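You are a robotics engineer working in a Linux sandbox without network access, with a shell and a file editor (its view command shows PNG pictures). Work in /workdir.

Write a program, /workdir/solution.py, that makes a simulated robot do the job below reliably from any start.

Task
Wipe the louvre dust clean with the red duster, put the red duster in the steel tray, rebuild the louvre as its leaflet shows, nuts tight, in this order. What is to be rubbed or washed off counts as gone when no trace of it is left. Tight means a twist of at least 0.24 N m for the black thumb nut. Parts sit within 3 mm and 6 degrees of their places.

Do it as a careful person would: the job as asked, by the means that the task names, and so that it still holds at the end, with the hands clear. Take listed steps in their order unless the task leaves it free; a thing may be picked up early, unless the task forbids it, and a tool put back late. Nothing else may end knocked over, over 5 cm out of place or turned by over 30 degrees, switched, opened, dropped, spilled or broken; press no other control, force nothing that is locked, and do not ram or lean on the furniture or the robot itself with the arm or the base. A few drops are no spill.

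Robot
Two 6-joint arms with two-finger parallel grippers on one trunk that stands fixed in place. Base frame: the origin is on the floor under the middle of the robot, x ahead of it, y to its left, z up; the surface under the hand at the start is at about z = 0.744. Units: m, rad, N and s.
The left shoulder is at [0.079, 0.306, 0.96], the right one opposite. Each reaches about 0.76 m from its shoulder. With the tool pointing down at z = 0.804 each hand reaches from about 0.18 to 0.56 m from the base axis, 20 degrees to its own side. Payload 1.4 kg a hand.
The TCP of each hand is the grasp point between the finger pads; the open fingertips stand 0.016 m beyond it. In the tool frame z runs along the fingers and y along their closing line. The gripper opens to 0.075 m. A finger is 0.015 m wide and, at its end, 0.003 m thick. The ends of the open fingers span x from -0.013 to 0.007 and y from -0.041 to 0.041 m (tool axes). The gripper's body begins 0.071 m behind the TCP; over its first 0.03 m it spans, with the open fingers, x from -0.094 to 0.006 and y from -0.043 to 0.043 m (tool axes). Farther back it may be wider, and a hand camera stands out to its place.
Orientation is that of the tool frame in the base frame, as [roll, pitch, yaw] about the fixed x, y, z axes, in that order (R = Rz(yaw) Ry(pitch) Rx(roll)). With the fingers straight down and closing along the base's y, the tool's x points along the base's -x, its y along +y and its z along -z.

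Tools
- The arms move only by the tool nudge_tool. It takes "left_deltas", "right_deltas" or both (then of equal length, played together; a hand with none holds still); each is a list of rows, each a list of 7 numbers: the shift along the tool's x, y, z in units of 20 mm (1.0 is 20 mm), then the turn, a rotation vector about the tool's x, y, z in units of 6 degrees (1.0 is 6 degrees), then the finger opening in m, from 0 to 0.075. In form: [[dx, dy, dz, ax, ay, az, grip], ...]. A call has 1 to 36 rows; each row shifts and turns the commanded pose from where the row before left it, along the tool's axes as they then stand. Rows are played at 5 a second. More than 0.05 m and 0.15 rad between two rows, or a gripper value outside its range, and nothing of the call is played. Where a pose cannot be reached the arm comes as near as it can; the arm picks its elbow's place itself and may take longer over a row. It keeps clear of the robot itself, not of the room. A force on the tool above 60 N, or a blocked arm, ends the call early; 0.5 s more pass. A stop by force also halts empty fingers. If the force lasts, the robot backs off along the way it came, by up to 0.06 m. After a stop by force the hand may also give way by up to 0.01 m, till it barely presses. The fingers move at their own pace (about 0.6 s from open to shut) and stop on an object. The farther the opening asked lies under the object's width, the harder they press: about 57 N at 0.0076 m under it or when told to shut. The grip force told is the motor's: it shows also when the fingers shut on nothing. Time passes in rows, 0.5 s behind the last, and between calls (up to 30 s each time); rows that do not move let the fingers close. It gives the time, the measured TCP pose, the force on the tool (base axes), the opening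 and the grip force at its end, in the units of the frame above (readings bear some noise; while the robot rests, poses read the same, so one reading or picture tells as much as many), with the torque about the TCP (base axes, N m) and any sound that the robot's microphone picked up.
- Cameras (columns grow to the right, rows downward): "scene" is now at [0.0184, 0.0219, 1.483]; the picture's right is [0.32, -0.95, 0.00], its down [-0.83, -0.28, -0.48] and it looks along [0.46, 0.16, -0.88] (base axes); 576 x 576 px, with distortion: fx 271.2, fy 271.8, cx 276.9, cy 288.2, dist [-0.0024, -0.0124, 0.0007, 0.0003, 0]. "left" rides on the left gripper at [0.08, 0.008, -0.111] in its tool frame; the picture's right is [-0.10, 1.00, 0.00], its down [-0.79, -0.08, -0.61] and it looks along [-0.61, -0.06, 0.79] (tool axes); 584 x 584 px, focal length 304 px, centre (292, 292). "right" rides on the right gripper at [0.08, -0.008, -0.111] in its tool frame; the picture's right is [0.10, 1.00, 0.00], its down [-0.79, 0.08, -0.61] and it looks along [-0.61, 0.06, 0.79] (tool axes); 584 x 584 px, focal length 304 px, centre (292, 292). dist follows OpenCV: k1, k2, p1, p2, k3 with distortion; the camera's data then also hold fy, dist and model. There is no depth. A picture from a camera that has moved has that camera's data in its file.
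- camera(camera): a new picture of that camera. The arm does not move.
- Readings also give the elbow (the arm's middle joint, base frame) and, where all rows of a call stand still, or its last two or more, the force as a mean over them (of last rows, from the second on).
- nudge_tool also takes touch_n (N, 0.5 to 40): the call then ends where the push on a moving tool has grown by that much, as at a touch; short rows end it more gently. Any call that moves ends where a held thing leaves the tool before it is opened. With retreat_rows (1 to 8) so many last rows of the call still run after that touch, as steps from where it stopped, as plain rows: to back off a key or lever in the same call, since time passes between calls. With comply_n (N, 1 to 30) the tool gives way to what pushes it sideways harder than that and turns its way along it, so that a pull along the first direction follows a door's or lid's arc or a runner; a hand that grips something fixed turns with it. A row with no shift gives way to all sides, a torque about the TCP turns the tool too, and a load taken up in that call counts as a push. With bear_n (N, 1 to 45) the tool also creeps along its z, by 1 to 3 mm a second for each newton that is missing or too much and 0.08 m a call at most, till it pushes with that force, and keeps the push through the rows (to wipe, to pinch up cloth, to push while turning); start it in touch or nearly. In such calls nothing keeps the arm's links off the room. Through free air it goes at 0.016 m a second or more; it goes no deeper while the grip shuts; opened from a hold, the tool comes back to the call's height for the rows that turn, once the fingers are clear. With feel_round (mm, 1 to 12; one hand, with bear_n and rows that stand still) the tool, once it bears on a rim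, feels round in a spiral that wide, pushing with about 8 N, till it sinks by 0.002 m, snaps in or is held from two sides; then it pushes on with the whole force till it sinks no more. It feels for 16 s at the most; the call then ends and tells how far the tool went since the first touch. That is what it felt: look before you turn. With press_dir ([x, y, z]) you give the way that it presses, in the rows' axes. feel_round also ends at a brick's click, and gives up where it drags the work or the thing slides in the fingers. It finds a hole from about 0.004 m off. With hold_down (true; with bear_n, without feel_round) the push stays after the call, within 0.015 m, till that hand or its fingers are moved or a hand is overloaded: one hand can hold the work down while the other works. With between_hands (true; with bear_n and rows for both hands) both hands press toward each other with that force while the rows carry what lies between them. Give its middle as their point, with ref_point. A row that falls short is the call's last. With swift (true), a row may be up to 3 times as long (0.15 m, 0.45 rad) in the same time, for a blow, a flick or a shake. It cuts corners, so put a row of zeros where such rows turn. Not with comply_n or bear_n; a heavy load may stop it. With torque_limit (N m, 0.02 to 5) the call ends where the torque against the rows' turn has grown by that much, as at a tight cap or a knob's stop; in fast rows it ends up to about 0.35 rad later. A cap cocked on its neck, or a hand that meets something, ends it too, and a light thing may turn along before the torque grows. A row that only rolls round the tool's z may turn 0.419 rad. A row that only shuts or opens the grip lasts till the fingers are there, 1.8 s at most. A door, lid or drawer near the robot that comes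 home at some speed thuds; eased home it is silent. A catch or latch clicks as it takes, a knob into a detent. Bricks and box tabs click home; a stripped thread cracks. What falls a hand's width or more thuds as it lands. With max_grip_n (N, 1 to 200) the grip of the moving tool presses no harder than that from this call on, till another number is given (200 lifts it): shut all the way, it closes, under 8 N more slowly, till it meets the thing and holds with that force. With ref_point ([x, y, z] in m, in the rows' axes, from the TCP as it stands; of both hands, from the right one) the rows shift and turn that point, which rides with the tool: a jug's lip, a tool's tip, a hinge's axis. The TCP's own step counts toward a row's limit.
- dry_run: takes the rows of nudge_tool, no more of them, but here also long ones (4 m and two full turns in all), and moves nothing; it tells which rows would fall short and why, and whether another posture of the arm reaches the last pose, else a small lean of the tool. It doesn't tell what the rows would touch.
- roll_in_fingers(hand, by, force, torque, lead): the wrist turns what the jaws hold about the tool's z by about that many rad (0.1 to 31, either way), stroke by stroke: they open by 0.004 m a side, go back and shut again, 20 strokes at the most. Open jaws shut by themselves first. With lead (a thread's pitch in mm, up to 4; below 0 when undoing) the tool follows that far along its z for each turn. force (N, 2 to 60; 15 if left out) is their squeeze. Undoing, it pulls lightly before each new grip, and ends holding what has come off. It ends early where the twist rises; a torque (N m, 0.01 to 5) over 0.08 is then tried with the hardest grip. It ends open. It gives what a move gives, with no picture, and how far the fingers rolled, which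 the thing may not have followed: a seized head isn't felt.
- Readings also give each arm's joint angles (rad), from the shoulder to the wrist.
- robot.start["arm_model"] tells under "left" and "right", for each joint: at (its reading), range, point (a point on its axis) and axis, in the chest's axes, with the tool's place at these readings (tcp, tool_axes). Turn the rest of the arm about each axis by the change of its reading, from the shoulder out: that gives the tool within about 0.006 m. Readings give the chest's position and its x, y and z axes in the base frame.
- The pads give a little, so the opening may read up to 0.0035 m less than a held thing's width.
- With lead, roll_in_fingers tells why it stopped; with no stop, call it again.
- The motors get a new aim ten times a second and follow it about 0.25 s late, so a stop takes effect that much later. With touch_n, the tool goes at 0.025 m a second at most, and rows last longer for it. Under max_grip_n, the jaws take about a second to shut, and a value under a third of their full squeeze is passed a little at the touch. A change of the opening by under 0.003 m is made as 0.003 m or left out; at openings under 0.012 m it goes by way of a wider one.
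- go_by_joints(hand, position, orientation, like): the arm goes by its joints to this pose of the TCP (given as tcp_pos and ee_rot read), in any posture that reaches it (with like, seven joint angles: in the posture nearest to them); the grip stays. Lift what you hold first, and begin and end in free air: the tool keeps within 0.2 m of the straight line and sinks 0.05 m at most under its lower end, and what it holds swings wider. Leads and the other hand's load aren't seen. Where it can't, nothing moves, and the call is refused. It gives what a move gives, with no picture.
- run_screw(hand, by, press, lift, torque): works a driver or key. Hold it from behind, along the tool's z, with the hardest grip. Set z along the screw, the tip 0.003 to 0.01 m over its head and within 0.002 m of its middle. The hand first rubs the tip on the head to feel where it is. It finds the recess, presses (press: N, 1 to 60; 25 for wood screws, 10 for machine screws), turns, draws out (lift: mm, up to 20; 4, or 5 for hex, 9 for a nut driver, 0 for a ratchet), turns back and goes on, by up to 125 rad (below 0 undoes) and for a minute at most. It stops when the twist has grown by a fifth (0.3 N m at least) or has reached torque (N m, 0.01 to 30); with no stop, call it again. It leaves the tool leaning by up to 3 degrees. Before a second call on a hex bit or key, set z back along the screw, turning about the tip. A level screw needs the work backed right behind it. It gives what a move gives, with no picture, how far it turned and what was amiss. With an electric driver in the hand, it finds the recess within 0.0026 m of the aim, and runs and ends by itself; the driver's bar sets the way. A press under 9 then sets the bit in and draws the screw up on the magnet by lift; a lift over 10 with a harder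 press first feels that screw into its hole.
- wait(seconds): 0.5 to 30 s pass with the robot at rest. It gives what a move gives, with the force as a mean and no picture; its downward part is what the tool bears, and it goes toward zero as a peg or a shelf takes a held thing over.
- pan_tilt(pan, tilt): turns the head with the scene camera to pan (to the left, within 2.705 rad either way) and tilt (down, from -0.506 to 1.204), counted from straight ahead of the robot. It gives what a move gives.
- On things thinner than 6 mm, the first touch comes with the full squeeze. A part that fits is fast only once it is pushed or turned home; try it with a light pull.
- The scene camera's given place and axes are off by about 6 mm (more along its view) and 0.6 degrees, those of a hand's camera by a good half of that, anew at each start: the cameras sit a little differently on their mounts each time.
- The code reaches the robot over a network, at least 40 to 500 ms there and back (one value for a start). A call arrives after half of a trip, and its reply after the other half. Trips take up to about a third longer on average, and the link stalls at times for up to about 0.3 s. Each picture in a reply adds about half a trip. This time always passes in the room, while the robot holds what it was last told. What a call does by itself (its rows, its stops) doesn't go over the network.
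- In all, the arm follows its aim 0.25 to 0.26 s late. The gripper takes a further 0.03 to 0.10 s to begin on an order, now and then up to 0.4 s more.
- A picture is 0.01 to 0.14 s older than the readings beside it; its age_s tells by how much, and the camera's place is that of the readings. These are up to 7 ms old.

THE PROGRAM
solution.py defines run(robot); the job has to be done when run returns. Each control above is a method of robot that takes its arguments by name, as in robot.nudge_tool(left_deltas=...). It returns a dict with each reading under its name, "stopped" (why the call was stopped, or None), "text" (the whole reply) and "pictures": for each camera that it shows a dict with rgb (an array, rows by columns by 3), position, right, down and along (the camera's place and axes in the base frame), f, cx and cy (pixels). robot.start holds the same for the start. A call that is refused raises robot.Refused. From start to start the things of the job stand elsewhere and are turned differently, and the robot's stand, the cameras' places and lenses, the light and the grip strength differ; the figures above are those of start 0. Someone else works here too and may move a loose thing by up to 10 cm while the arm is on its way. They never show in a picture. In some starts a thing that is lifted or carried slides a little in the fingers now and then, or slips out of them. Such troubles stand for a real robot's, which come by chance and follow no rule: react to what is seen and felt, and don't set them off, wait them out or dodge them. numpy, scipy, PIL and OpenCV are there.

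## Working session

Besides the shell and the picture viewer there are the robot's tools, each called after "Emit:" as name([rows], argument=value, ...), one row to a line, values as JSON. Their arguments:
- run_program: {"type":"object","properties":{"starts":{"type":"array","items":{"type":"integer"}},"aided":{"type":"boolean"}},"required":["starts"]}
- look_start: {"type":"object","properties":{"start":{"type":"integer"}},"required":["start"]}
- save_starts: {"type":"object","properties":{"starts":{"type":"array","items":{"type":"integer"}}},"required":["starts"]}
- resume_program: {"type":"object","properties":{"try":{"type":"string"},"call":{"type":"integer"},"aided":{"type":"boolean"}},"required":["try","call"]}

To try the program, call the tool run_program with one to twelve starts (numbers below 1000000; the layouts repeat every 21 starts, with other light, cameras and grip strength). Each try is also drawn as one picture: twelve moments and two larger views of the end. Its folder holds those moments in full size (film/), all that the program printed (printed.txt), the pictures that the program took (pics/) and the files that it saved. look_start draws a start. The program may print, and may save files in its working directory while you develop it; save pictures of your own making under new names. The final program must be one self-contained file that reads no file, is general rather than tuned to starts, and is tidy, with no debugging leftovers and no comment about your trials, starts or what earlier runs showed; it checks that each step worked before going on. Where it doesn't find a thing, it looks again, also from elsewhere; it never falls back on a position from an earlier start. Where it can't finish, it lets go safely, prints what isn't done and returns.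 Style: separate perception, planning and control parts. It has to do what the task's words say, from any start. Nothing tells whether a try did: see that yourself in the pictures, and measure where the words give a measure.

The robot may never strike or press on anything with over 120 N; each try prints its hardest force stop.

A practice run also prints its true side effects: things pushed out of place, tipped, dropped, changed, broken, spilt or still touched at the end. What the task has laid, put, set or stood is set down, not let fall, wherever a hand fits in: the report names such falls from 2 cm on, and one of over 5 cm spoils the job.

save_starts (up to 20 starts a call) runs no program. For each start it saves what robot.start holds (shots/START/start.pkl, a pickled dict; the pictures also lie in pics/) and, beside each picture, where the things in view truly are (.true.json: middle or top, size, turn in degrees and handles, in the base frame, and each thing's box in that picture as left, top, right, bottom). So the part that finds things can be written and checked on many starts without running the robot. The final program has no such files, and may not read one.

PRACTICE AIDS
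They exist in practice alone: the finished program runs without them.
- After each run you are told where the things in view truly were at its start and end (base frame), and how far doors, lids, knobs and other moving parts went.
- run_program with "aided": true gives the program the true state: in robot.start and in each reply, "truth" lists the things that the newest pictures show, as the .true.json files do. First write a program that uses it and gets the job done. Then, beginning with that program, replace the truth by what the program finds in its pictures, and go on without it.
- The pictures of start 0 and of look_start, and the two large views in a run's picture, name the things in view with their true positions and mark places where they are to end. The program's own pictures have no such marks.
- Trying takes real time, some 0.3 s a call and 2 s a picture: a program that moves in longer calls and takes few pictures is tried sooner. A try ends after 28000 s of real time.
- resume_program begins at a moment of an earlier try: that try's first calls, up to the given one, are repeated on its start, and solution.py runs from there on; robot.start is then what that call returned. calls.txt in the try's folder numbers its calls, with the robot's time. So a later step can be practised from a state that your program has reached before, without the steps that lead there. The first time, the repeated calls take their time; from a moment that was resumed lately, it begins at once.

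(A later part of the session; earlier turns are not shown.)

```bash
cd /workdir && cat src/80_cell.py src/90_job.py
```

```text
# ======================================================================================================
# Control: looking, and moving through the room
# ======================================================================================================


SURVEY = [np.stack(grid(u + span(0.1, 0.025), v + span(0.125, 0.025), [TABLE]), -1)
          for u, v in ((0, 0.47), (0, 0.3), (0.24, 0.47), (0.26, 0.22), (0.26, 0), (0.26, -0.25), (0, -0.3), (0.03, -0.47))]


class Workplace:
    """The two arms, the cameras and what is known of the room. One arm works while the other is parked."""

    def __init__(self, robot):
        self.robot = robot
        self.arms = [Arm(robot, "left", 1), Arm(robot, "right", -1)]
        self.scene_whites, self.refuted = [], []
        self.base = inv(self.frame_in_base())
        self.room = Room(self.base)
        for arm in self.arms:
            mount = camera_mount(Picture(robot.start["pictures"][arm.name]), arm.reading, arm.opening)
            arm.calibration = Calibration(arm.kinematics, self.base, mount)
        self.room.table, self.room.leaflet = find_furniture(self.scene_picture(robot.start))

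    def clear_view(self):
        """Parks both arms, turns the head to the frame and takes stock of the furniture."""
        frame = place_of(inv(self.base))
        self.robot.pan_tilt(pan=float(np.arctan2(frame[1], frame[0] + 0.05) / 2), tilt=1.0)
        for arm in self.arms[::-1]:
            self.park(arm)
        table, self.room.leaflet = find_furniture(self.scene_picture())
        if table[3] > self.room.table[3] + 0.05:
            self.arms[0].parked = False
        self.room.table = np.r_[table[0], max(table[1], self.room.table[1]), table[2], max(table[3], self.room.table[3])]
        if not self.arms[0].parked:
            self.clear_view()

    def frame_in_base(self):
        place = find_frame(Picture(self.robot.start["pictures"]["scene"]))
        for pan in (0.0, 0.6, -0.6):
            if place is None:
                self.robot.pan_tilt(pan=pan, tilt=1.0)
                place = find_frame(Picture(self.robot.camera(camera="scene")["pictures"]["scene"]))
        if place is None:
            raise Trouble("the louvre's frame is not to be seen")
        return place

    def screens(self):
        """Blocks that may hide the frame's edges."""
        blocks = [thing.box(0.001) for thing in self.room.things if thing.fitted]
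        return blocks + [Box(raised(block.middle, 0.011), (0.009, 0.009, 0.022)) for block in STUD_BLOCKS]

    def register(self, picture, doubt, whites):
        """Sets a picture's camera pose by the frame's edges and its colours by the frame's white."""
        fit = Fit(picture, FRAME, pose(), doubt, picture.camera, self.screens())
        found = fit.matched > 40 and fit.share > 0.55
        if found:
            picture.camera = inv(fit.place) @ picture.camera
            white = white_in(picture, self.screens())
            whites += [] if white is None else [white]
        picture.balance(np.median(whites, 0) if whites else np.ones(3))
        return fit if found else None

    def scene_picture(self, reply=None):
        picture = Picture((reply or self.robot.camera(camera="scene"))["pictures"]["scene"])
        picture.camera = self.base @ picture.told
        picture.cover(self.arms[0].silhouette() + self.arms[1].silhouette() + [self.room.platform.corners()], 6)
        self.register(picture, spread(0.5, 5), self.scene_whites)
        return picture

    def picture(self, arm):
        """A picture from a hand's camera. Each one that shows the frame also improves the arm's calibration."""
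        picture = Picture(self.robot.camera(camera=arm.name)["pictures"][arm.name])
        arm.q = arm.kinematics.inverse(picture.told @ inv(arm.told_mount))
        picture.camera = arm.calibration.camera(arm.q)
        blocks = [apply(arm.tool, corners) for corners in Hand.blocks_in_view(arm.opening)]
        picture.cover(blocks, 3)
        picture.cover(self.other(arm).silhouette() + [self.room.platform.grown(0.01).corners()], 10)
        fit = self.register(picture, 2.25 * arm.calibration.doubt(arm.q), arm.whites)
        if fit:
            arm.calibration.learn(arm.q, picture.camera, fit.information)
        return picture

    def way_to(self, arm, joints, load=None, grip=None):
        """Rows that take an arm to these joint angles round all that stands in the room."""
        opening = max(arm.opening, grip or 0)
        path, gap = route(self.room, arm.calibration, arm.aimed_joints, joints, opening, load)
        return arm.paced(path, 1.0 if load is None else 0.7)

    def travel(self, arm, tool, load=None, grip=None):
        arm.play(self.way_to(arm, arm.calibration.joints(tool), load, grip), grip)
        arm.anchor()
        arm.trim[:] = 0

    def park(self, arm):
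        if not arm.parked:
            self.room.idle_arm = self.other(arm).blocks()
            arm.play(self.way_to(arm, parking_place(self.room, arm.calibration)))
            arm.parked = True
        self.room.idle_arm = arm.blocks()

    def other(self, arm):
        return self.arms[arm is self.arms[0]]

    def use(self, arm):
        """Clears the way for an arm, and calibrates it before its first work."""
        self.park(self.other(arm))
        if not arm.calibration.views:
            self.calibrate(arm)

    def look(self, arm, points, **wishes):
        joints, _ = viewpoint(self.room, arm.calibration, arm.q, points, **wishes)
        if joints is None:
            raise Trouble(f"the {arm.name} hand finds no place to look from")
        arm.play(self.way_to(arm, joints, grip=Hand.OPEN), Hand.OPEN)
        return self.picture(arm)

    def calibrate(self, arm):
        outward = -place_of(arm.calibration.root)
        heading, side = np.arctan2(outward[1], outward[0]), arm.kinematics.side
        whole = [(-0.1, -0.13, 0), (-0.1, 0.13, 0), (0.15, 0.13, 0), (0.15, -0.13, 0)]
        self.look(arm, whole, nearest=0.3, gap=0.06)
        for u, v, turn, nearest in ((0.06, 0.1, 55, 0.2), (-0.04, 0.1, -15, 0.17), (0.05, -0.06, -55, 0.2), (0.1, 0, 10, 0.24)):
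            self.look(arm, (u, side * v, 0), yaw=heading + side * turn * DEG, nearest=nearest, gap=0.04)
        if len(arm.calibration.views) < 3:
            raise Trouble(f"the {arm.name} camera does not find the frame")

    def take_stock(self, picture, parts, area=None):
        """Puts what a picture shows of these kinds of things in place of what was known of them there."""
        room, fresh = self.room, []
        area = room.area_round(np.zeros(3), 1) if area is None else area
        for part in parts:
            view = picture if part is DUSTER else picture.without(room.all_but(part))
            known = [thing for thing in room.all_of(part) if not thing.astray]
            found = things_in(view, part, area)
            for old in known:
                points = apply(old.place, part.skin())
                in_sight = view.shows(points) & (points[:, :2] > area[::2]).all(1) & (points[:, :2] < area[1::2]).all(1)
                if in_sight.mean() > 0.85 or any(new.is_same_as(old) for new in found):
                    room.things.remove(old)
            room.things += found
            fresh += found
        return fresh

    def all_round(self, thing, picture):
        """All things of this kind that a picture shows round the place of this one."""
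        if not thing.astray:
            return self.take_stock(picture, [thing.part], self.room.area_round(place_of(thing.place), 0.11 + thing.part.size[0] / 2))
        fit = Fit(picture, thing.part, thing.place, spread((0.3, 0.5, 1), (3, 3, 1)), tones=SEATS[thing.part].tones + ["off table"])
        if fit.share < 0.45:
            return []
        thing.place = fit.place
        self.room.things.append(thing)
        return [thing]

    def seen_again(self, thing, arm=None):
        """The thing as it is now: from where an arm stands above it, or else from farther off."""
        self.room.things.remove(thing)
        found = arm and self.all_round(thing, self.picture(arm))
        if not found:
            arm = arm or self.nearest_arm(place_of(thing.place))
            self.use(arm)
            found = self.all_round(thing, self.look(arm, thing.box().corners(), nearest=0.2))
        if not found:
            self.refute(thing)
            raise Trouble(f"the {thing.part.name} is not where it was seen")
        return min(found, key=lambda other: norm(place_of(inv(thing.place) @ other.place) / thing.part.size))

    def refute(self, thing):
        """Notes that a thing is not where it was seen. It may be close by."""
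        self.refuted.append(place_of(thing.place))
        self.room.lose(thing)

    def times_refuted(self, place):
        return sum(norm(place_of(place) - other) < 0.015 for other in self.refuted)

    def overview(self, parts):
        for arm in self.arms:
            self.park(arm)
        picture = self.scene_picture()
        for thing in self.take_stock(picture, parts):
            if self.times_refuted(thing.place):
                self.room.things.remove(thing)
        return picture

    def nearest_arm(self, point):
        return min(self.arms, key=lambda arm: norm(place_of(arm.calibration.root) - point))

    def find(self, wanted):
        """Looks until as many loose things of each kind are known as wanted: from above, then with the hands."""
        def lacking():
            return [part for part, count in wanted.items() if len(self.room.all_of(part)) < count]

        if lacking():
            picture = self.overview(lacking())
            for points in sorted(SURVEY, key=lambda points: picture.shows(points, FRAME_BLOCKS).mean()):
                if lacking():
                    arm = self.nearest_arm(points.mean(0))
                    self.use(arm)
                    self.take_stock(self.look(arm, points, nearest=0.22, gap=0.05), lacking())

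    def nuts_in_opening(self, arm):
        """The nuts that lie inside the frame. If none shows, it looks again from the sides."""
        opening, inside = np.stack(grid((-0.07, 0.07), (-0.13, 0.13), [TABLE]), -1), []
        self.use(arm)
        for points in (opening, opening * [1, 0.4, 1] + [0, 0.08, 0], opening * [1, 0.4, 1] - [0, 0.08, 0]):
            if not inside:
                self.take_stock(self.look(arm, points, nearest=0.18), [NUT], np.array([-0.1, 0.1, -0.16, 0.16]))
                inside = [nut for nut in self.room.all_of(NUT) if (np.abs(place_of(nut.place)[:2]) < (0.085, 0.135)).all()]
        return inside

    def look_about(self, arm, part, near):
        """Pictures from three sides of a place where a part may lie."""
        ground, pictures = flat_pose(*place_of(near)[:2], -0.002, yaw_of(near)), []
        for side in (0, 1, -1):
            if part is NUT:
                points, yaw = NUT.box(near, 0.02).corners(), heading_to(arm.calibration, place_of(near)) + side
            else:
                points, yaw = apply(ground, np.stack(grid(span(0.56, 0.28) * part.size[0], side * 0.06 + span(0.05, 0.05), [0]), -1)), None
            pictures.append(self.look(arm, points, nearest=0.2, yaw=yaw))
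        return pictures

    def hunt(self, pictures, part, near):
        """The place of one more part that these pictures show, however it lies; or None."""
        known = [thing.place for thing in self.room.things if thing.part is part]
        for place in Hunt(pictures, part, place_of(near), self.room.low_blocks()).places():
            if self.times_refuted(place) < 2 and not any(coincide(part, place, other) for other in known):
                return place
        return None

    def hunt_for(self, part, near):
        if part is VANE:
            return
        arm = min(self.arms, key=lambda arm: norm(place_of(arm.calibration.root) - place_of(near)) + 0.1 * arm.parked)
        self.use(arm)
        place = self.hunt(self.look_about(arm, part, near), part, near)
        if place is not None:
            self.room.things.append(Thing(part, place, astray=not (part is NUT and place[2, 3] < TABLE + 0.018)))

    def one_more(self, part):
        """The loose parts of a kind. Looks for those that were lost, then for those laid out, then everywhere."""
        room = self.room
        for thing in [thing for thing in room.lost if thing.part is part]:
            room.lost.remove(thing)
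            self.hunt_for(part, raised(thing.place, -max(thing.place[2, 3], 0)))
        self.find({part: 1})
        for u, v in [(0, 0), (0.13, 0), *(points.mean(0)[:2] for points in SURVEY)]:
            if not room.all_of(part):
                self.hunt_for(part, flat_pose(u, v, 0, np.pi / 2 * (u > 0.2 or v == 0)))
        return room.all_of(part)


# ======================================================================================================
# The job
# ======================================================================================================


class Job:
    """The task's steps in their order. Each one checks its result, and raises Trouble to be tried again."""

    TRIES = 7
    STOCK = {DUSTER: 1, TRAY: 1, STRIP: 2, VANE: 9, BAR: 1, NUT: 4}
    STRIP_GOALS = [flat_pose(u, 0, STRIP.size[2], np.pi / 2) for u in STUDS[::2, 0]]
    NUT_GOALS = [pose([*stud, STRIP.size[2] + NUT.size[2]]) for stud in STUDS]

    def __init__(self, robot):
        self.robot, self.workplace, self.at_seat, self.attempt, self.rakings_left = robot, None, None, 0, 6
        self.steps = [("finding the louvre and its parts", "look_round"), ("wiping the dust off", "wipe"),
                      ("putting the duster in the tray", "stow_duster"), ("clearing the frame's opening", "clear_opening")]
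        self.steps += [(f"fitting vane {i + 1}", "fit", VANE, pose([0, v, 0])) for i, v in enumerate(SLOTS)]
        self.steps += [("fitting the tie bar", "fit", BAR, flat_pose(0, 0, 0.008, np.pi / 2))]
        self.steps += [("bringing the nuts within reach", "gather_nuts")]
        self.steps += [(f"fitting trim strip {i + 1}", "fit", STRIP, goal) for i, goal in enumerate(self.STRIP_GOALS)]
        self.steps += [(f"fitting and tightening nut {i + 1}", "screw_on", NUT, goal) for i, goal in enumerate(self.NUT_GOALS)]

    def look_round(self):
        if self.workplace is None:
            self.workplace = Workplace(self.robot)
            self.room, self.fitter, self.wiper = self.workplace.room, Fitter(self.workplace), Wiper(self.workplace)
        self.workplace.clear_view()
        self.workplace.find(self.STOCK)

    def wipe(self):
        for depth in (0.003, 0.006, 0.009):
            self.wiper.fetch_for(self.wiper.stroke_ends())
            self.wiper.wipe(depth)
            if not self.wiper.dust_left():
                return
        raise Trouble("some dust is still to be seen")

    def stow_duster(self):
        self.workplace.find({TRAY: 1})
        if not self.room.all_of(TRAY):
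            raise Trouble("the tray is not to be found")
        tray = self.room.all_of(TRAY)[0]
        floor = place_of(tray.place) - (TRAY.size[2] - 0.004) * UP
        if all(np.isinf(leaning(self.room, arm, [floor + 0.02 * UP])[1]) for arm in self.workplace.arms):
            self.workplace.refute(tray)
            raise Trouble("no hand reaches the tray")
        self.wiper.fetch_for([floor + 0.02 * UP])
        self.wiper.lay(floor)
        if not self.room.all_of(TRAY):
            self.room.things.append(tray)
        if not any(cloth.lies_in(self.room.all_of(TRAY)[0], 0.85 - 0.025 * self.attempt) for cloth in self.room.all_of(DUSTER)):
            raise Trouble("the duster does not lie inside the tray")

    def clear_opening(self):
        """Nuts that lie inside the frame would be shut in by the vanes, so they are set aside first."""
        arm = self.workplace.nearest_arm(np.zeros(3))
        for _ in range(5):
            inside = self.workplace.nuts_in_opening(arm)
            if not inside:
                return
            spots = free_spots(self.room, [arm.calibration], 0.05) or free_spots(self.room, [arm.calibration], 0.03)
            self.fitter.take(inside, [pose(spot + NUT.size[2] * UP) for spot in spots])
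            self.fitter.set_down()
        raise Trouble("a nut still lies inside the frame")

    def gather_nuts(self):
        """A nut that the fingers cannot get behind is raked nearer while there is still a loose strip to do it with."""
        arms = self.workplace.arms
        if self.fitter.holding:
            self.fitter.put_aside()
        while self.rakings_left:
            self.workplace.find({NUT: len(STUDS), STRIP: 1})
            far = [nut for nut in self.room.all_of(NUT) if is_out_of_reach(self.room, arms, nut)]
            if not far or not self.room.all_of(STRIP):
                return
            self.rakings_left -= 1
            nut = self.workplace.seen_again(min(far, key=lambda nut: norm(place_of(nut.place))))
            self.fitter.rake(nut, lambda nut: best_grasp(self.room, arms, [nut], [nut.place]).cost < 2, self.STRIP_GOALS[0])

    def fetch(self, part, goal):
        things = self.workplace.one_more(part)
        if not things:
            raise Trouble(f"no {part.name} is to be found")
        things = sorted((thing for thing in things if thing.astray), key=lambda thing: -thing.place[2, 3])[:1] or things
        if part is VANE:
            things = sorted(things, key=lambda thing: -thing.place[1, 3])[:1]
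        self.fitter.take(things, [goal])

    def fit(self, part, goal):
        """After a try that got as far as the seat, looks there first, so that no seat gets a second part."""
        fitter, seat = self.fitter, SEATS[part]
        if fitter.holding and fitter.misfits > 1 and part is not VANE:
            fitter.put_aside()
        elif not fitter.holding and self.at_seat and fitter.sits_right(*self.at_seat, part, goal, seat.rest):
            return
        if not fitter.holding:
            self.fetch(part, goal)
        if not fitter.carry(seat.clear + 0.012) and part in (BAR, STRIP) and self.attempt % 3 == 0:
            fitter.put_back()
            raise Trouble(f"the {part.name} does not sit in the fingers as it should")
        self.at_seat = fitter.grasp.arm, fitter.grasp.goal @ fitter.grasp.hold
        if not fitter.insert():
            raise Trouble(f"the {part.name} does not go into its seat")
        fitter.release()
        if not fitter.sits_right(*self.at_seat, part, goal, seat.rest):
            raise Trouble(f"the {part.name} is not seen down in its seat")

    def screw_on(self, part, goal):
        self.fit(part, goal)
        nut = min(self.room.all_of(part, fitted=True), key=lambda nut: norm(place_of(nut.place) - place_of(goal)))
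        driver = NutDriver(self.workplace, nut)
        self.at_seat = driver.arm, driver.arm.tool
        tight = driver.run_down()
        if not (self.fitter.sits_right(*self.at_seat, part, goal) and tight):
            raise Trouble("the nut has not come down tight")

    def recover(self):
        """Backs the hands off the work, and forgets a part that a hand has lost."""
        if self.fitter.grasp and not self.fitter.holding:
            self.fitter.grasp.arm.set_fingers(self.fitter.grasp.arm.opening + 0.012)
            self.room.held.place = self.fitter.grasp.arm.tool @ self.fitter.in_hand
            self.room.lose(self.room.held)
            self.fitter.grasp = self.room.held = None
        for arm in self.workplace.arms:
            if arm.tool[2, 3] < 0.06:
                arm.press(within_reach(arm.calibration, raised(arm.tool, 0.07 - arm.tool[2, 3])), step=0.008)

    def do(self, action, *arguments):
        """Tries a step a few times. Gives what was wrong in the end, or None."""
        problem = self.at_seat = None
        for self.attempt in range(self.TRIES):
            try:
                if self.attempt and self.workplace:
                    self.recover()
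                return getattr(self, action)(*arguments)
            except Trouble as trouble:
                problem = str(trouble)
        return problem

    def finish(self):
        """Puts down what a hand may still hold, and takes the hands clear."""
        self.recover()
        if self.fitter.holding:
            self.fitter.put_aside()
        if self.wiper.has_duster():
            self.wiper.lay(place_of(self.room.held.place) - DUSTER.size[2] * UP)
        for arm in self.workplace.arms:
            self.workplace.park(arm)

    def run(self):
        """After a step that cannot be done, only the steps of its own kind are still tried."""
        failed = []
        while self.steps and all(step[1:3] == self.steps[0][1:3] for step in failed):
            problem = self.do(*self.steps[0][1:])
            step = self.steps.pop(0)
            if problem:
                failed.append(step)
                print(f"Not done: {step[0]}, as {problem}.")
            if self.workplace and (failed or not self.steps):
                self.do("finish")
        if self.steps:
            print("Not begun: " + ", ".join(step[0] for step in self.steps) + ".")


def run(robot):
    Job(robot).run()
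```

```bash
cd /workdir && cat dev/log.py dev/job.py dev/build.py; ls dev
```

```text
import pickle as _pk,time as _time,os as _os,traceback as _tb
np.set_printoptions(precision=2,suppress=True,linewidth=200)
SC=np.array([57.3]*3+[1000]*3)
_LOG=open('log.txt','w');_N=[0];_PICS=[];_T0=_time.time();_CELL=[None]
def LOG(*a): print(f'[{_N[0]}]',*a,file=_LOG,flush=True)
def P6(T): return np.r_[place_of(T)*1000,yaw_of(T)/DEG].round(1)
def TL(T):
    R=T[:3,:3];yaw=np.arctan2(-R[0,1],R[1,1]);return f'{(place_of(T)*1000).round(1)} yaw {yaw/DEG:.1f} tilt {np.arcsin(np.clip(-R[2,0],-1,1))/DEG:.1f} roll {np.arcsin(R[2,1])/DEG:.1f}'
class Spy:
    def __init__(s,robot): s.r=robot;s.start=robot.start;s.Refused=robot.Refused;s.truth={};s.t=0;s.last=robot.start;s.note(robot.start)
    def note(s,r):
        s.t=r.get('t',s.t)
        for t in r.get('truth',[]): s.truth[(t['name'],tuple(np.round(t.get('centre') or t['top'],2)))]=t
    def watch(s,r):
        c=_CELL[0];old=s.__dict__.setdefault('seen',[])
        for t in r.get('truth',[]):
            if not c or t['name'] in('red duster','louvre dust'): continue
            p=apply(c.base,[t.get('centre') or t['top']])[0];same=[o for o in old if o[0]==t['name'] and norm(o[1]-p)<0.013]
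            o=min(same,key=lambda o:norm(o[1]-p)) if same else None
            if o is None: old.append([t['name'],p])
            elif norm(o[1]-p)>0.002:
                if p[2]<-0.008 and o[1][2]<-0.008 and not(abs(p[0])<.03 and abs(p[1])<.14 and 'vane' in t['name']): LOG('  MOVED',t['name'].split()[-1],(o[1]*1000).round()[:2],'by',((p-o[1])*1000).round(),t.get('tilt'))
                o[1]=p
    def __getattr__(s,n):
        f=getattr(s.r,n)
        def g(**k):
            try: r=f(**k)
            except Exception as e: LOG('REFUSED',n,e);raise
            _N[0]+=1;s.note(r);s.watch(r);s.last=r
            if r.get('stopped'): LOG('STOPPED',n,r['stopped'],{a:b for a,b in k.items() if 'deltas' not in a})
            for line in r['text'].split('\n'):
                key=line.split(':')[0]
                if not(key in r and key not in('sound',) or line.startswith(('t:','truth')) or not line.strip()) and n!='camera': LOG('TEXT',line[:300])
            return r
        return g
def wrap_method(cls,name,after):
    f=getattr(cls,name)
    def g(self,*a,**k):
        r=f(self,*a,**k);after(self,r,*a,**k);return r
    setattr(cls,name,g)
def _keep(cell,p,*a,**k):
    name=a[0].name if a and isinstance(a[0],Arm) else 'scene';arm=a[0] if name!='scene' else None
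    _PICS.append(dict(n=_N[0],cam=name,camera=p.camera,blind=np.packbits(p.blind>0),shape=p.blind.shape,white=np.median((arm.whites if arm else cell.scene_whites) or [np.ones(3)],0),tool=arm.tool if arm else None,opening=arm.opening if arm else None,things=[(t.part.name,t.place,t.fitted) for t in cell.room.things],fits=[]));p.rec=_PICS[-1];_CELL[0]=cell
    if arm: LOG('pic',name,TL(arm.tool),'frame',getattr(p,'frame',None),'rest',arm.calibration.rest*SC)
wrap_method(Workplace,'picture',_keep);wrap_method(Workplace,'scene_picture',_keep)
def _fit(f,r,picture,shape,*a,**k):
    if shape is FRAME: picture.frame=(f.matched,f.seen)
    elif hasattr(picture,'rec') and hasattr(shape,'name'): picture.rec['fits'].append((shape.name,f.place,f.matched,f.seen))
wrap_method(Fit,'__init__',_fit)
def dump(robot,**extra):
    c=_CELL[0];_pk.dump(dict(pics=_PICS,truth=list(robot.truth.values()),base=c and c.base,table=c and c.room.table,leaflet=c and [(b.middle,b.half) for b in c.room.leaflet],**extra),open('data.pkl','wb'))
class _Pk(_pk.Pickler):
    def persistent_id(s,o):
        if isinstance(o,Spy): return 'ROBOT'
        if isinstance(o,Grip): return 'GRIPS[%s]'%s.persistent_id(o.part)
        if isinstance(o,(type,Part,Shape)):
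            for k,v in globals().items():
                if v is o and (not isinstance(o,type) or o.__module__==Box.__module__): return k
def checkpoint(obj,robot,name=''):
    with open(f'state{_N[0]}.pkl','wb') as f: _Pk(f,2).dump((obj,robot.truth))
    LOG('=== CHECKPOINT',name,'t',robot.t,'real',round(_time.time()-_T0))
def restore(robot):
    if 'RESUME' not in globals(): return None
    class U(_pk.Unpickler):
        def persistent_load(s,k): return robot if k=='ROBOT' else eval(k)
    obj,robot.truth=U(open(f'/workdir/runs/{RESUME[0]}/state{RESUME[1]}.pkl','rb')).load();_N[0]=RESUME[1];return obj
def TRUE(c,name,near):
    r=c.robot
    if not hasattr(c,'Fi'):
        d=[t for t in r.truth.values() if t['name']=='louvre dust']
        if not d: return ''
        c.Fi=pose([-0.0015,0.001,0])@inv(flat_pose(*d[0]['centre'],-yaw_of(c.base))@pose([-0.135,0,0]))
    ts=sorted([(apply(c.Fi,[t['centre']])[0],t) for t in r.last.get('truth',[]) if name in t['name'] and 'centre' in t],key=lambda x:norm(x[0]-near))[:1]
    return ['true']+[((p*1000).round(1).tolist(),t.get('tilt')) for p,t in ts]
print=lambda *a,_p=print,**k:_p(*a,**k) if k else LOG("PRINT",str(a[0])[:90])
exec(open('/workdir/dev/compat.py').read())
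def before(cls,name,fn):
    f=getattr(cls,name)
    def g(self,*a,**k): fn(self,*a,**k);return f(self,*a,**k)
    setattr(cls,name,g)
_LF=[None]
wrap_method(Fit,'__init__',lambda f,r,*a,**k:_LF.__setitem__(0,f))
FT=lambda:f'fit {_LF[0].matched}/{_LF[0].seen}/{_LF[0].total} {(_LF[0].motion*SC).round(1)}'
Trouble.__init__=lambda s,*a:LOG('TROUBLE',*a)
wrap_method(Job,'do',lambda j,r,*a:r and LOG('SKIPPED',r))
before(Job,'do',lambda j,*a:checkpoint(j,j.robot,j.steps[0][0] if j.steps and a[0]!='finish' else 'finish'))
wrap_method(Workplace,'take_stock',lambda c,r,p,parts,*a:LOG('stock',' '.join(f'{t.part.name.split()[-1]}({t.place[0,3]*1000:.0f},{t.place[1,3]*1000:.0f})' for t in r),[len(c.room.all_of(P)) for P in Job.STOCK]))
before(Fitter,'pick',lambda s,g:LOG('grasp',g.arm.name,round(g.cost,2),TL(g.tool),'->',TL(g.goal@g.hold)))
wrap_method(Arm,'set_fingers',lambda a,r,*x:LOG('fingers',a.opening,a.squeeze))
_KD=[]
wrap_method(Arm,'press',lambda a,r,T,**k:(LOG(' press',(a.miss(T)*SC).round(1)[3:],a.force[2]),_KD.append((a.name,a.q,a.aimed_joints,a.force,a.moment))))
before(Arm,'comb',lambda a,T,p,r:LOG('comb',r*1000))
wrap_method(Arm,'poise',lambda a,r,T,*x:LOG(' poise',(a.miss(T)*SC).round(1)[2:]))
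wrap_method(Fitter,'carry',lambda s,r,h:LOG('held',r or 'UNSEEN',FT(),TRUE(s.workplace,s.grasp.thing.part.name,place_of(_LF[0].place)),'mine',P6(s.grasp.arm.tool@s.in_hand@pose([0,0,-s.grasp.thing.part.size[2]/2]))))
wrap_method(Fitter,'swing_onto_far_stud',lambda s,r,*a:LOG('swung',r,FT()))
wrap_method(Fitter,'work_in',lambda s,r,T,p,e:LOG('in',r,s.grasp.thing.part.name[-3:],((apply(s.grasp.arm.tool,[p])-apply(T,[p]))[0]@s.grasp.goal[:3,:3]*1000).round(1)))
wrap_method(Fitter,'is_caught',lambda s,r,*a:LOG('caught',r))
_H={}
def _slid(a,r,rep):
    j=_H.get('job');f=j and getattr(j,'fitter',None)
    if not(f and f.grasp and f.grasp.arm is a and f.in_hand is not None): return
    P=f.grasp.thing.part;c=apply(a.tool@f.in_hand,[[0,0,-P.size[2]/2]])[0]
    if _H.get('g') is not f.grasp: _H.update(g=f.grasp,p=None,lost=False)
    if not f.holding and a.opening<P.size[1] and not _H['lost']: LOG('  LOST',P.name,a.opening,(c*1000).round());_H['lost']=True
    ts=sorted([(apply(j.workplace.base,[t['centre']])[0],t) for t in rep.get('truth',[]) if P.name in t['name'] and 'centre' in t],key=lambda x:norm(x[0]-c))[:1]
    if ts and norm(ts[0][0]-c)<0.06 and f.holding:
        p=apply(inv(a.tool),[ts[0][0]-_OFF(j.workplace)])[0];p=apply(inv(f.grasp.hold@pose()) if 0 else f.grasp.hold,[p])[0]
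        if _H['p'] is None: _H['p']=p
        elif norm(p-_H['p'])>0.0035: LOG('  SLID',P.name.split()[-1],((p-_H['p'])*1000).round(),'tilt',ts[0][1].get('tilt'),'h',round(c[2]*1000));_H['p']=p
def _OFF(c):
    TRUE(c,'',0*UP) if not hasattr(c,'Fi') else 0
    return -apply(c.Fi@inv(c.base),[[0,0,0]])[0] if hasattr(c,'Fi') else 0
wrap_method(Arm,'take',_slid)
wrap_method(Fitter,'sits_right',lambda s,r,a,T,P,g,*x:LOG('sits',r,TRUE(s.workplace,P.name,place_of(g))))
wrap_method(Arm,'settle',lambda a,r,T,*x:'VERB' in globals() and LOG('  settle q',((a.q-a.calibration.joints(T))*1000).round(),'aim',((a.aimed_joints-a.calibration.joints(T))*1000).round(),'lag',(a.lag*1000).round()))
before(Arm,'drag',lambda a,T,w:LOG('drag',a.name,TL(T),w*1000))
def _far(j):
    j.workplace.find({NUT:1});n=max(j.room.all_of(NUT),key=lambda n:min(norm(place_of(n.place)-place_of(a.calibration.root)) for a in j.workplace.arms));j.fitter.take([n],[pose([*STUDS[0],0.019])]);j.fitter.put_aside()
Job.far=_far
_TW=[]
wrap_method(NutDriver,'stroke',lambda s,r,*a:_TW.append('S' if s.arm.stopped else round(float(s.arm.moment[2])*100)))
wrap_method(NutDriver,'tighten',lambda s,r:_TW.append('T%d'%round(s.arm.moment[2]*100)))
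def _rd(s,r): LOG('driven',r,s.arm.name,round((s.turning.first-s.turning.last)/DEG),TL(s.turning.tools(0.))[-20:],*_TW);_TW.clear()
wrap_method(NutDriver,'run_down',_rd)
before(Wiper,'take',lambda s,p:LOG('pinch',p.arm.name,round(p.cost,2),TL(p.tool),P6(p.cloth.place)))
wrap_method(Wiper,'wipe',lambda s,r,d:LOG('wiped',TL(s.arm.tool)))
wrap_method(Wiper,'dust_left',lambda s,r:LOG('dust left',r))
wrap_method(Cloth,'lies_in',lambda s,r,t,*x:LOG('in tray',r,(lambda l:((np.abs(l)<TRAY.size[:2]/2+0.008).all(1).mean().round(2),l.mean(0)*1000))(apply(inv(t.place),s.points)[:,:2])))
wrap_method(Workplace,'hunt',lambda s,r,ps,P,T:LOG('HUNT',P.name,P6(T),r is not None and (P6(r),r[2,:3].round(2)),TRUE(s,P.name,place_of(T if r is None else r))))
def _wrapf(name,after):
    f=globals()[name]
    def g(*a,**k):
        r=f(*a,**k);after(r,*a,**k);return r
    globals()[name]=g
_wrapf('dust_in',lambda r,p:LOG('dust',r[0].mean().round(2),r[1].sum()))
_wrapf('seated_place',lambda r,p,P,g,*a:LOG('  seen',r is not None and (untwist(inv(g)@r)*SC)[[1,5]].round(1)))
_wrapf('route',lambda r,*a:r[1]<0.003 and LOG('ROUTE GAP',round(r[1]*1000,1)))
def run(robot):
    robot=Spy(robot)
    try:
        job=restore(robot) or Job(robot)
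        if 'STEPS' in globals(): job.steps=STEPS(job.steps)
        _H['job']=job
        job.run()
        while 'GOON' in globals() and job.steps and job.workplace: LOG('SKIPPED');job.run()
        LOG('END t',robot.t,'real',round(_time.time()-_T0),'left',len(job.steps))
    except Exception: LOG(_tb.format_exc());print(_tb.format_exc()[-200:])
    dump(robot,kd=_KD)
"""build.py [devfile ...]: concatenates src/*.py (and dev files) into solution.py; lib.py always gets src alone."""
import glob,sys
src=''.join(open(f).read() for f in sorted(glob.glob('/workdir/src/*.py')))
open('/workdir/dev/lib.py','w').write(src)
if sys.argv[1:]!=['lib']:
    open('/workdir/solution.py','w').write(src+''.join('\n\n'+(open('/workdir/dev/'+f).read() if f.endswith('.py') else f+'\n') for f in sys.argv[1:]))
ba0.pkl
ba0.py
ba1.pkl
ba1.py
base0.py
build.py
compat.py
dv.py
e1.py
e2.py
e3.py
e4.py
e5.py
e6.py
e7.py
e8.py
ed.py
fing.py
fing2.py
job.py
kfit.py
kfit2.py
kin.py
lib.py
log.py
m1.py
m2.py
m3.py
m4.py
mont.py
nuts.pkl
rect.py
snaps.py
sp.py
t1.py
t10.py
t11.py
t12.py
t13.py
t14.py
t15.py
t16.py
t17.py
t18.py
t19.py
t2.py
t20.py
t21.py
t22.py
t23.py
t24.py
t25.py
t26.py
t27.py
t28.py
t29.py
t3.py
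t30.py
t31.py
t32.py
t33.py
t34.py
t35.py
t36.py
t37.py
t38.py
t39.py
t4.py
t40.py
t41.py
t42.py
t43.py
t44.py
t45.py
t46.py
t47.py
t48.py
t49.py
t5.py
t50.py
t6.py
t7.py
t8.py
t9.py
tr.py
why.py
wire.py
x1.py
x2.py
x3.py
```

```bash
cd /workdir && cat src/65_grasps.py; cat dev/t36.py; cat stp sm lg
```

```text
# ======================================================================================================
# Planning: how to hold a part
# ======================================================================================================


class Grip:
    """How one kind of part may be held: how far from its middle, with how much room, how hard, at what roll and depth.

    The hand may roll aside to reach farther: a little for a part that goes straight to its seat, more for one that
    is only put down elsewhere. A tall part then squares up between the pads, a wide one stays as it lies.
    """

    PAD = np.array([-0.5, 0, 11]) * MM
    TILTS = np.arange(-20, 41, 5) * DEG

    def __init__(self, part, offsets, room, force, ways, rough_ways=(), turns=2):
        self.part, self.force, self.depth = part, force, ways[0][1] * MM
        self.ways, self.rough_ways = (sorted({(side * roll * DEG, depth * MM) for roll, depth in pairs for side in (-1, 1)})
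                                      for pairs in (ways, [*ways, *rough_ways]))
        self.opening, self.squares_up = part.size[1] + room * MM, part.size[2] > part.size[1]
        self.turns = pose(rotation=rot_about(2, np.arange(turns) * 2 * np.pi / turns))
        self.tips = np.vstack(Hand.fingers(Hand.FINGER_BLOCKS[0], part.size[1]))
        self.offsets, self.tilts = grid(np.array(offsets) * MM, self.TILTS)
        self.costs = 2 * (self.tilts - 8 * DEG) ** 2 + 4 * np.maximum(-self.tilts, 0) + np.abs(self.offsets - self.offsets[0]) / 0.04

    def between_pads(self, place, opening):
        """The part's pose in tool axes once the pads have shut on it. The opening tells how far it has squared up."""
        width, height = self.part.size[1:]
        along, roll = place[:3, 0] * [1, 0, 1] / np.hypot(place[0, 0], place[2, 0]), place[1, 2]
        if self.squares_up:
            roll = np.sign(roll) * np.clip((opening - width) / (0.8 * height), 0, abs(roll))
        up = np.sign(place[1, 1]) * np.cross(along, (0, 1, 0)) * np.sqrt(1 - roll ** 2) + (0, roll, 0)
        return pose([place[0, 3], roll * height / 2, place[2, 3]], np.c_[along, np.cross(up, along), up])

    def holds(self, roll=0.0, depth=None):
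        """The tool's poses in the part's axes."""
        axes = tool_axes(0.0, self.tilts, roll)
        position = np.outer(self.offsets, [-1, 0, 0]) - axes @ self.PAD
        position[:, 2] = -(depth or self.depth) - (axes @ self.tips.T)[:, 2].min(1)
        return pose(position, axes)


GRIPS = {grip.part: grip for grip in (
    Grip(VANE, offsets=(28, 15, 0, -15, -30), room=18, force=200, ways=[(0, 21)]),
    Grip(BAR, offsets=(70, 98, 42, 122), room=15, force=200, ways=[(0, 13), (9, 13), (18, 14)], rough_ways=[(27, 14), (36, 14)]),
    Grip(STRIP, offsets=(72, 44, 14, 126, 140), room=14, force=200, ways=[(0, 9), (5, 11)], rough_ways=[(0, 5), (11, 13), (17, 16)]),
    Grip(NUT, offsets=(0,), room=12, force=35, ways=[(0, 11)], turns=24))}
HOVER = 0.06


def hand_costs(room, calibration, tools, opening, without, hover=HOVER):
    """How awkward it is to come down to each tool pose; infinite where it cannot be done."""
    flat, without = tools.reshape(-1, 4, 4), [*without, *room.idle_arm]
    joints = calibration.rough_joints(np.stack([flat, raised(flat, hover)]))
    slack = calibration.kinematics.slack(joints).min(0)
    reached = (slack > 0.03) & (norm(place_of(flat)[:, :2] - place_of(calibration.root)[:2]) > 0.16)
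    costs = np.where(reached, 1.5 * soft(-slack, -0.25, 0) ** 2 + 0.2 * joints[0, :, 5] ** 2, np.inf)
    if reached.any():
        gaps = np.min([room.clearance(raised(flat[reached], height), opening, without, table=False)
                       for height in (0, 0.015, hover)], 0)
        costs[reached] += np.where(gaps > 0.0005, 3 * soft(-gaps, -0.007, 0) ** 2, np.inf)
    return costs.reshape(tools.shape[:-2])


class Grasp:
    """The best way for one arm to take a thing so that it can be set down at one of the goals."""

    def __init__(self, room, arm, thing, goals, rough=False):
        self.arm, self.thing, self.grip, self.cost = arm, thing, GRIPS[thing.part], np.inf
        grip = self.grip
        goals = (np.array(goals)[:, None] @ grip.turns).reshape(-1, 4, 4)
        for roll, depth in grip.rough_ways if rough else grip.ways:
            holds, overhang = grip.holds(roll, depth), max(depth - thing.part.size[2], 0)
            ends = raised(goals[:, None] @ (grip.holds() if grip.squares_up else holds), max(0.003, overhang + 0.0015))
            starts = (thing.place @ grip.turns)[:, None] @ holds
            here = hand_costs(room, arm.calibration, starts, grip.opening, [thing])
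            here[apply(starts, grip.tips)[..., 2].min(-1) < TABLE - 0.002] = np.inf
            there = hand_costs(room, arm.calibration, ends, thing.part.size[1] + 0.008, [thing])
            costs = here.min(0) + there.min(0) + grip.costs + 8 * abs(roll) + 3 * (depth < grip.depth)
            best = costs.argmin()
            if costs[best] < self.cost:
                self.cost, self.hold, self.overhang = costs[best], holds[best], overhang
                self.turn, self.goal = grip.turns[here[:, best].argmin()], goals[there[:, best].argmin()]

    @property
    def tool(self):
        return self.thing.place @ self.turn @ self.hold


def best_grasp(room, arms, things, goals, rough=False):
    """The cheapest grasp of any of the things, with a preference for the arm that is at work."""
    return min((Grasp(room, arm, thing, goals, rough) for arm in arms for thing in things),
               key=lambda grasp: grasp.cost + 0.8 * grasp.arm.parked)


def free_spots(room, calibrations, room_needed, without=(), most=4):
    """A few bare places on the table, well apart from each other and as handy as can be for all these arms."""
    points = np.stack(grid(np.arange(-0.08, 0.31, 0.02), span(0.54, 0.02), [TABLE]), -1)
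    blocks = room.leaflet + room.low_blocks(without) + [Box.between(-0.1, 0.1, -0.15, 0.15, TABLE, 0)]
    points = points[room.distance(points[:, None], blocks, 1.0) > room_needed]
    costs = np.max([np.abs(norm((points - place_of(calibration.root))[:, :2]) - 0.38) for calibration in calibrations], 0)
    spots = []
    for point in points[np.argsort(costs + 0.3 * norm(points))]:
        if len(spots) < most and all(norm(point - spot) > 0.06 for spot in spots):
            spots.append(point)
    return spots


def stopovers(room, arms, part, goals):
    """Places where a part can be put down on its way, and from which a hand gets it to one of the goals."""
    if part is NUT:
        spots = np.array([(-0.129, v, TABLE) for v in (-0.06, 0, 0.06)])
        spots = [*spots[room.distance(spots[:, None], room.low_blocks()) > 0.025]]
        places = [pose(spot + NUT.size[2] * UP) for spot in spots + free_spots(room, [arm.calibration for arm in arms], 0.035, most=6)]
    else:
        shifts = {STRIP: (0, -0.042, 0.042), BAR: (0,)}.get(part, ())
        places = [flat_pose(u, v, part.size[2], np.pi / 2) for u in (-0.04, 0.04) for v in shifts]
    return [place for place in places if np.isfinite(best_grasp(room, arms, [Thing(part, place, astray=True)], goals).cost)]


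def heading_to(calibration, point):
    outward = point - place_of(calibration.root)
    return np.arctan2(outward[1], outward[0])


def within_reach(calibration, tool):
    """The pose, drawn toward the shoulder as far as it takes to reach it."""
    inward = -rot_about(2, heading_to(calibration, place_of(tool)))[:, 0]
    tools = shifted(tool, np.outer(np.arange(0, 0.2, 0.005), inward))
    return tools[np.argmax(calibration.kinematics.slack(calibration.rough_joints(tools)) > 0.03)]


def lifted(room, calibration, tool, load):
    """The pose to which a hand lifts its load: up, and out from under the robot's platform."""
    platform = room.platform
    beneath = platform.half[0] + 0.025 - apply(inv(platform.middle) @ tool, load)[:, 0].min()
    return within_reach(calibration, shifted(tool, HOVER * UP + max(beneath, 0) * platform.middle[:3, 0]))


def lookout(room, calibration, tool, shifts, steeply=False):
    """The first pose, of those shifted (ahead, aside, up) from a tool pose, that the open hand can take."""
    aside = np.cross(UP, np.cross(tool[:3, 1], UP))
    rights = (np.arcsin(-tool[2, 0]) - 8 * DEG) * np.array([1, 0.5, 0] if steeply else [0])
    tools = np.vstack([shifted(tool @ pose(rotation=rot_about(1, right)), np.array(shifts) * MM @ [np.cross(aside, UP), aside, UP])
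                       for right in rights])
    fine = calibration.kinematics.slack(calibration.rough_joints(tools)) > 0.03
    fine &= room.clearance(tools, Hand.OPEN) > 0.012
    in_sight = ~room.platform.grown(0.015).hides(place_of(tool), place_of(tools @ calibration.mount))
    return tools[np.argmax(fine * (1 + in_sight))] if fine.any() else within_reach(calibration, raised(tool, HOVER))


class Turning:
    """The longest stroke in which an arm can turn a nut that sits on its stud."""

    OPENING = 0.04

    def __init__(self, room, arm, nut):
        self.arm, self.place, self.cost = arm, pose(place_of(nut.place)), np.inf
        yaws = heading_to(arm.calibration, place_of(nut.place)) + span(110, 5) * DEG
        holds = raised(GRIPS[NUT].holds(), 0.0015)
        tools = (self.place @ flat_pose(0, 0, 0, yaws))[:, None] @ holds
        free = hand_costs(room, arm.calibration, tools, self.OPENING, [nut] + room.all_of(STRIP, fitted=True)) < 3
        for hold, tilt, column in zip(holds, Grip.TILTS, free.T):
            stroke = yaws[largest_patch(column)]
            stroke = stroke[np.abs(stroke - np.median(stroke)) < 85 * DEG] if len(stroke) else stroke
            cost = 3 / np.ptp(stroke) + 3 * tilt ** 2 + (tilt < 0) if len(stroke) > 6 else np.inf
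            if cost < self.cost:
                self.cost, self.hold, self.first, self.last = cost, hold, stroke[-1], stroke[0]

    def tools(self, yaws):
        return self.place @ flat_pose(0, 0, 0, yaws) @ self.hold


def on_fingertips(points, axes):
    return pose(points - axes @ [0, 0, Hand.TIP], axes)


class Pinch:
    """The best way for an arm to pinch up the duster, as near its middle as it can."""

    OPENING = 0.05

    def __init__(self, room, arm, cloth):
        middle, heading = place_of(cloth.place), heading_to(arm.calibration, place_of(cloth.place))
        inner = cloth.points[cloth.hem_distances >= min(0.018, 0.7 * cloth.hem_distances.max())]
        aims = middle - np.outer(np.arange(0, 0.061, 0.015), rot_about(2, heading)[:, 0])
        spots = inner[norm(inner[:, None, :2] - aims[:, :2]).argmin(0)] * [1, 1, 0] + (TABLE + 0.002) * UP
        index, yaws, tilts = grid(range(len(spots)), heading + span(45, 15) * DEG, np.arange(0, 45, 4) * DEG)
        tools = on_fingertips(spots[index], tool_axes(yaws, tilts))
        under = [tray for tray in room.all_of(TRAY) if norm(place_of(tray.place) - middle) < 0.08]
        costs = hand_costs(room, arm.calibration, tools, self.OPENING, room.all_of(DUSTER) + under)
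        costs += 2 * tilts ** 2 + (norm((spots[index] - middle)[:, :2]) / 0.03) ** 2
        self.arm, self.cloth, self.tool, self.cost = arm, cloth, tools[costs.argmin()], costs.min()


def leaning(room, arm, points, without=()):
    """The tool axes with which the shut fingertips get best to all these points, and their cost."""
    points = np.array(points)
    farthest = points[norm(points - place_of(arm.calibration.root)).argmax()]
    yaws, tilts, spins = grid(heading_to(arm.calibration, farthest) + span(20, 20) * DEG, np.arange(0, 66, 5) * DEG, span(90, 45) * DEG)
    axes = tool_axes(yaws, tilts) @ rot_about(2, spins)
    without = [*without, *room.all_of(DUSTER), *room.all_of(TRAY)]
    costs = hand_costs(room, arm.calibration, on_fingertips(points[:, None], axes), 0.01, without)
    costs = costs.max(0) + 2 * tilts ** 2 + 0.3 * spins ** 2
    return axes[costs.argmin()], costs.min()


def is_free_way(room, thing, way):
    """Whether a nut or the duster can be slid this way over the table."""
    path = np.r_[place_of(thing.place)[:2], TABLE + 0.006] + np.outer(np.linspace(0, 1, 12), way)
    gaps, needed = room.distance(path[:, None], room.blocks([thing])), 0.015 if thing.part is NUT else 0.05
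    return gaps.min() >= min(gaps[0] - 0.001, needed) and gaps[-1] > needed + 0.003


class Drag:
    """How an arm can hook its shut fingers behind a nut, or into the duster, and draw it to where it is handy."""

    def __init__(self, room, arm, thing, is_handy, beyonds=(0.026, 0.02, 0.015)):
        self.arm, self.thing, self.cost = arm, thing, np.inf
        middle = np.r_[place_of(thing.place)[:2], TABLE + (0.007 if thing.part is NUT else 0.001)]
        turns, leans, spins, beyonds = grid(span(90, 15) * DEG, np.arange(0, 66, 4) * DEG, span(90, 45) * DEG, beyonds)
        yaws = heading_to(arm.calibration, middle) + turns
        inward, axes = -rot_about(2, yaws)[:, :, 0], tool_axes(yaws, leans) @ rot_about(2, spins)
        tools = on_fingertips(middle - inward * beyonds[:, None], axes) @ pose([0.003, 0, 0])
        costs = hand_costs(room, arm.calibration, tools, 0, [thing], hover=0.02)
        costs += leans ** 2 + 0.5 * turns ** 2 + 2 * np.cos(spins) ** 2 - 200 * beyonds
        options = []
        for turn, length in itertools.product(np.unique(turns), (0.035, 0.06, 0.09, 0.13, 0.17)):
            way = length * inward[turns == turn][0]
            best = np.flatnonzero((turns == turn) & np.isfinite(costs))
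            if len(best) and is_free_way(room, thing, way):
                ends = costs[best] + hand_costs(room, arm.calibration, shifted(tools[best], way), 0, [thing], hover=0.02)
                options.append((ends.min() + 10 * length, tools[best[ends.argmin()]], way))
        for cost, tool, way in sorted(options, key=lambda option: option[0]):
            if np.isfinite(cost) and is_handy(thing.moved(0.8 * way)):
                self.cost, self.tool, self.way = cost, tool, way * min(1, 0.07 / norm(way))
                break


def best_drag(room, arms, things, is_handy):
    return min((Drag(room, arm, thing, is_handy) for arm in arms for thing in things), key=lambda drag: drag.cost)


def is_out_of_reach(room, arms, nut):
    nearest = min(norm((place_of(nut.place) - place_of(arm.calibration.root))[:2]) for arm in arms)
    return nearest > 0.66 and all(np.isinf(Drag(room, arm, nut, lambda _: True, beyonds=[0.026]).cost) for arm in arms)


def rake_strokes(room, nut, is_handy):
    """Poses for a trim strip that slants down to the table behind a nut, each with the way that draws the nut to hand."""
    strokes, blocks = [], room.blocks([nut] + room.all_of(STRIP))
    for turn in rot_about(2, span(90, 15) * DEG):
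        ways = [way for way in np.outer(np.arange(0.06, 0.23, 0.04), -turn[:, 0]) if is_free_way(room, nut, way)]
        way = next((way for way in ways if is_handy(nut.moved(0.8 * way))), None)
        for pitch in () if way is None else np.array([19, 24, 30]) * DEG:
            end = np.r_[place_of(nut.place)[:2], TABLE] + (0.024 + NUT.size[2] / np.tan(pitch)) * turn[:, 0]
            place = pose(end, turn @ rot_about(1, pitch)) @ pose(STRIP.size * [-0.5, 0, 1])
            if room.distance(apply(shifted(place, np.outer([0, 0.5, 1], way)), STRIP.skin()), blocks).min() > 0.004:
                strokes.append((place, way - 0.012 * turn[:, 0]))
    return strokes
"""poise and insertion statistics"""
import glob,re,sys,numpy as np,collections
np.set_printoptions(precision=1,suppress=True,linewidth=200)
D=collections.defaultdict(list);num=lambda s:[float(x) for x in re.findall(r'-?\d+\.?\d*',s)]
for f in sorted(glob.glob('/workdir/keep/'+sys.argv[1]+'/log.txt')):
    P=None
    for l in open(f):
        m=re.match(r'\[(\d+)\] +(.*)',l)
        if not m: continue
        n,t=int(m[1]),m[2]
        if t.startswith('pic'): yaw=np.radians(num(t.split('yaw')[1])[0]);n0=n
        if t.startswith('held'): dz=(num(t.split('true')[1])[2]-num(t.split('mine')[1])[2]) if "'true'," in t else np.nan
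        if t.startswith('poise'): P=num(t);comb=0;calls=n-n0
        if t.startswith('comb'): comb+=1
        if t.startswith('in ') and 'tray' not in t:
            c,s=np.cos(yaw),np.sin(yaw);D[t.split()[2]].append([c*P[1]+s*P[2],-s*P[1]+c*P[2],P[3],calls,comb,'True' in t,num(t.split('[')[1])[2],dz if abs(dz)<12 else np.nan])
for k,A in D.items():
    A=np.array(A);print(k,len(A),'mean',np.nanmean(A,0),'sd',np.nanstd(A,0),'combs',np.bincount(A[:,4].astype(int)),'fail',(A[:,5]==0).sum());print('   z',np.percentile(A[A[:,5]==1,6],[0,10,25,50,75,90,95,100]))
A=np.array(D['rip']);print(np.sort(A[:,6]))
#!/usr/bin/env python
"""stp run pattern: compact log of the steps whose name matches"""
import re,sys,glob,subprocess
for d in sorted(glob.glob('/workdir/runs/%s*'%sys.argv[1])):
    cs=[(int(m[1]),m[2]) for l in open(d+'/log.txt') if (m:=re.match(r'\[(\d+)\] === CHECKPOINT (.*) t ',l))]+[(9999,'')]
    for (a,n),(b,_) in zip(cs,cs[1:]):
        if re.search(sys.argv[2],n):
            o=subprocess.run(['/workdir/st',d.split('/')[-1],str(a+1),str(b)],capture_output=True,text=True).stdout
            o=re.sub(r'poise \[[^]]*\] ','',o);o=re.sub(r' mine \[[^]]*\]','',o) if len(sys.argv)<4 else o
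            o=re.sub(r'\[\S+ \S+ \S+\] yaw \S+ tilt (\S+) roll (\S+) +(\|[^f]*)fingers \S+ \S+ \n',r't\1 r\2',o)
            print(re.sub(r'== \d+_start','',o).replace('\n',' ').replace('True','+').replace('False','NO').replace('  ',' '))
#!/usr/bin/env python
"""sm run-prefix: one line per start with calls per step and anything odd"""
import sys,glob,re
for d in sorted(glob.glob('/workdir/runs/%s*'%sys.argv[1])):
    out=[];last=None
    for l in open(d+'/log.txt'):
        m=re.match(r'\[(\d+)\] (.*)',l)
        if not m: out.append('\n'+l.rstrip()[:150]);continue
        n,t=m.groups();t=re.sub(r' +',' ',t).replace('[ ','[').replace('. ',' ').replace('.]',']')
        if 'CHECKPOINT' in t:
            w=t.split(' t ')[0].split()[2:];out.append(f"{w[-1] if not w[-1].isdigit() else w[-2][0]+w[-1]}@{n}")
        elif re.search('TROUBLE|UNSEEN|HUNT|LOST|SKIPPED|REFUSED|ROUTE|END|Traceback|^drag',t) or 'MOVED' in t and max(abs(float(x)) for x in t.split('by [')[1].split(']')[0].split())>5:
            t=re.sub(r"the (\w+) arm stopped.*held thing left.*","LEFT TOOL",t.replace("TROUBLE ","!")).replace("the ","").replace("does not go into its seat","nogo").replace("is not seen down in its seat","unseen").replace("no hand can get at","nohand").replace("thumb ","").replace("trim ","").replace("fitting ","").replace("and tightening ","")[:28]
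            if t!=last: out.append(f'<{n} {t.strip()}>')
            last=t
    print(d.split('/')[-1],' '.join(out),'\n')
#!/usr/bin/env python
"""lg run from to [pic]: compact log"""
import sys,glob,re
d=sorted(glob.glob('/workdir/runs/%s*'%sys.argv[1]),key=len)[0];a,b=int(sys.argv[2]),int(sys.argv[3]);o=''
for l in open(d+'/log.txt'):
    m=re.match(r'\[(\d+)\] (.*)',l)
    if m and a<=int(m[1])<=b and (len(sys.argv)>4 or not m[2].startswith('pic')):
        t=re.sub(r' +',' ',m[2]).replace('[ ','[').replace(' ]',']').replace('. ',' ').replace('.]',']').replace('=== CHECKPOINT ','== ').replace('.0,',',').replace(',','').replace('-0 ','0 ').replace('np.float64','')
        o+=(' |'+t.replace(' press ','') if t.startswith(' press') else f'\n{m[1]} {t}'[:230])
print(o)
```

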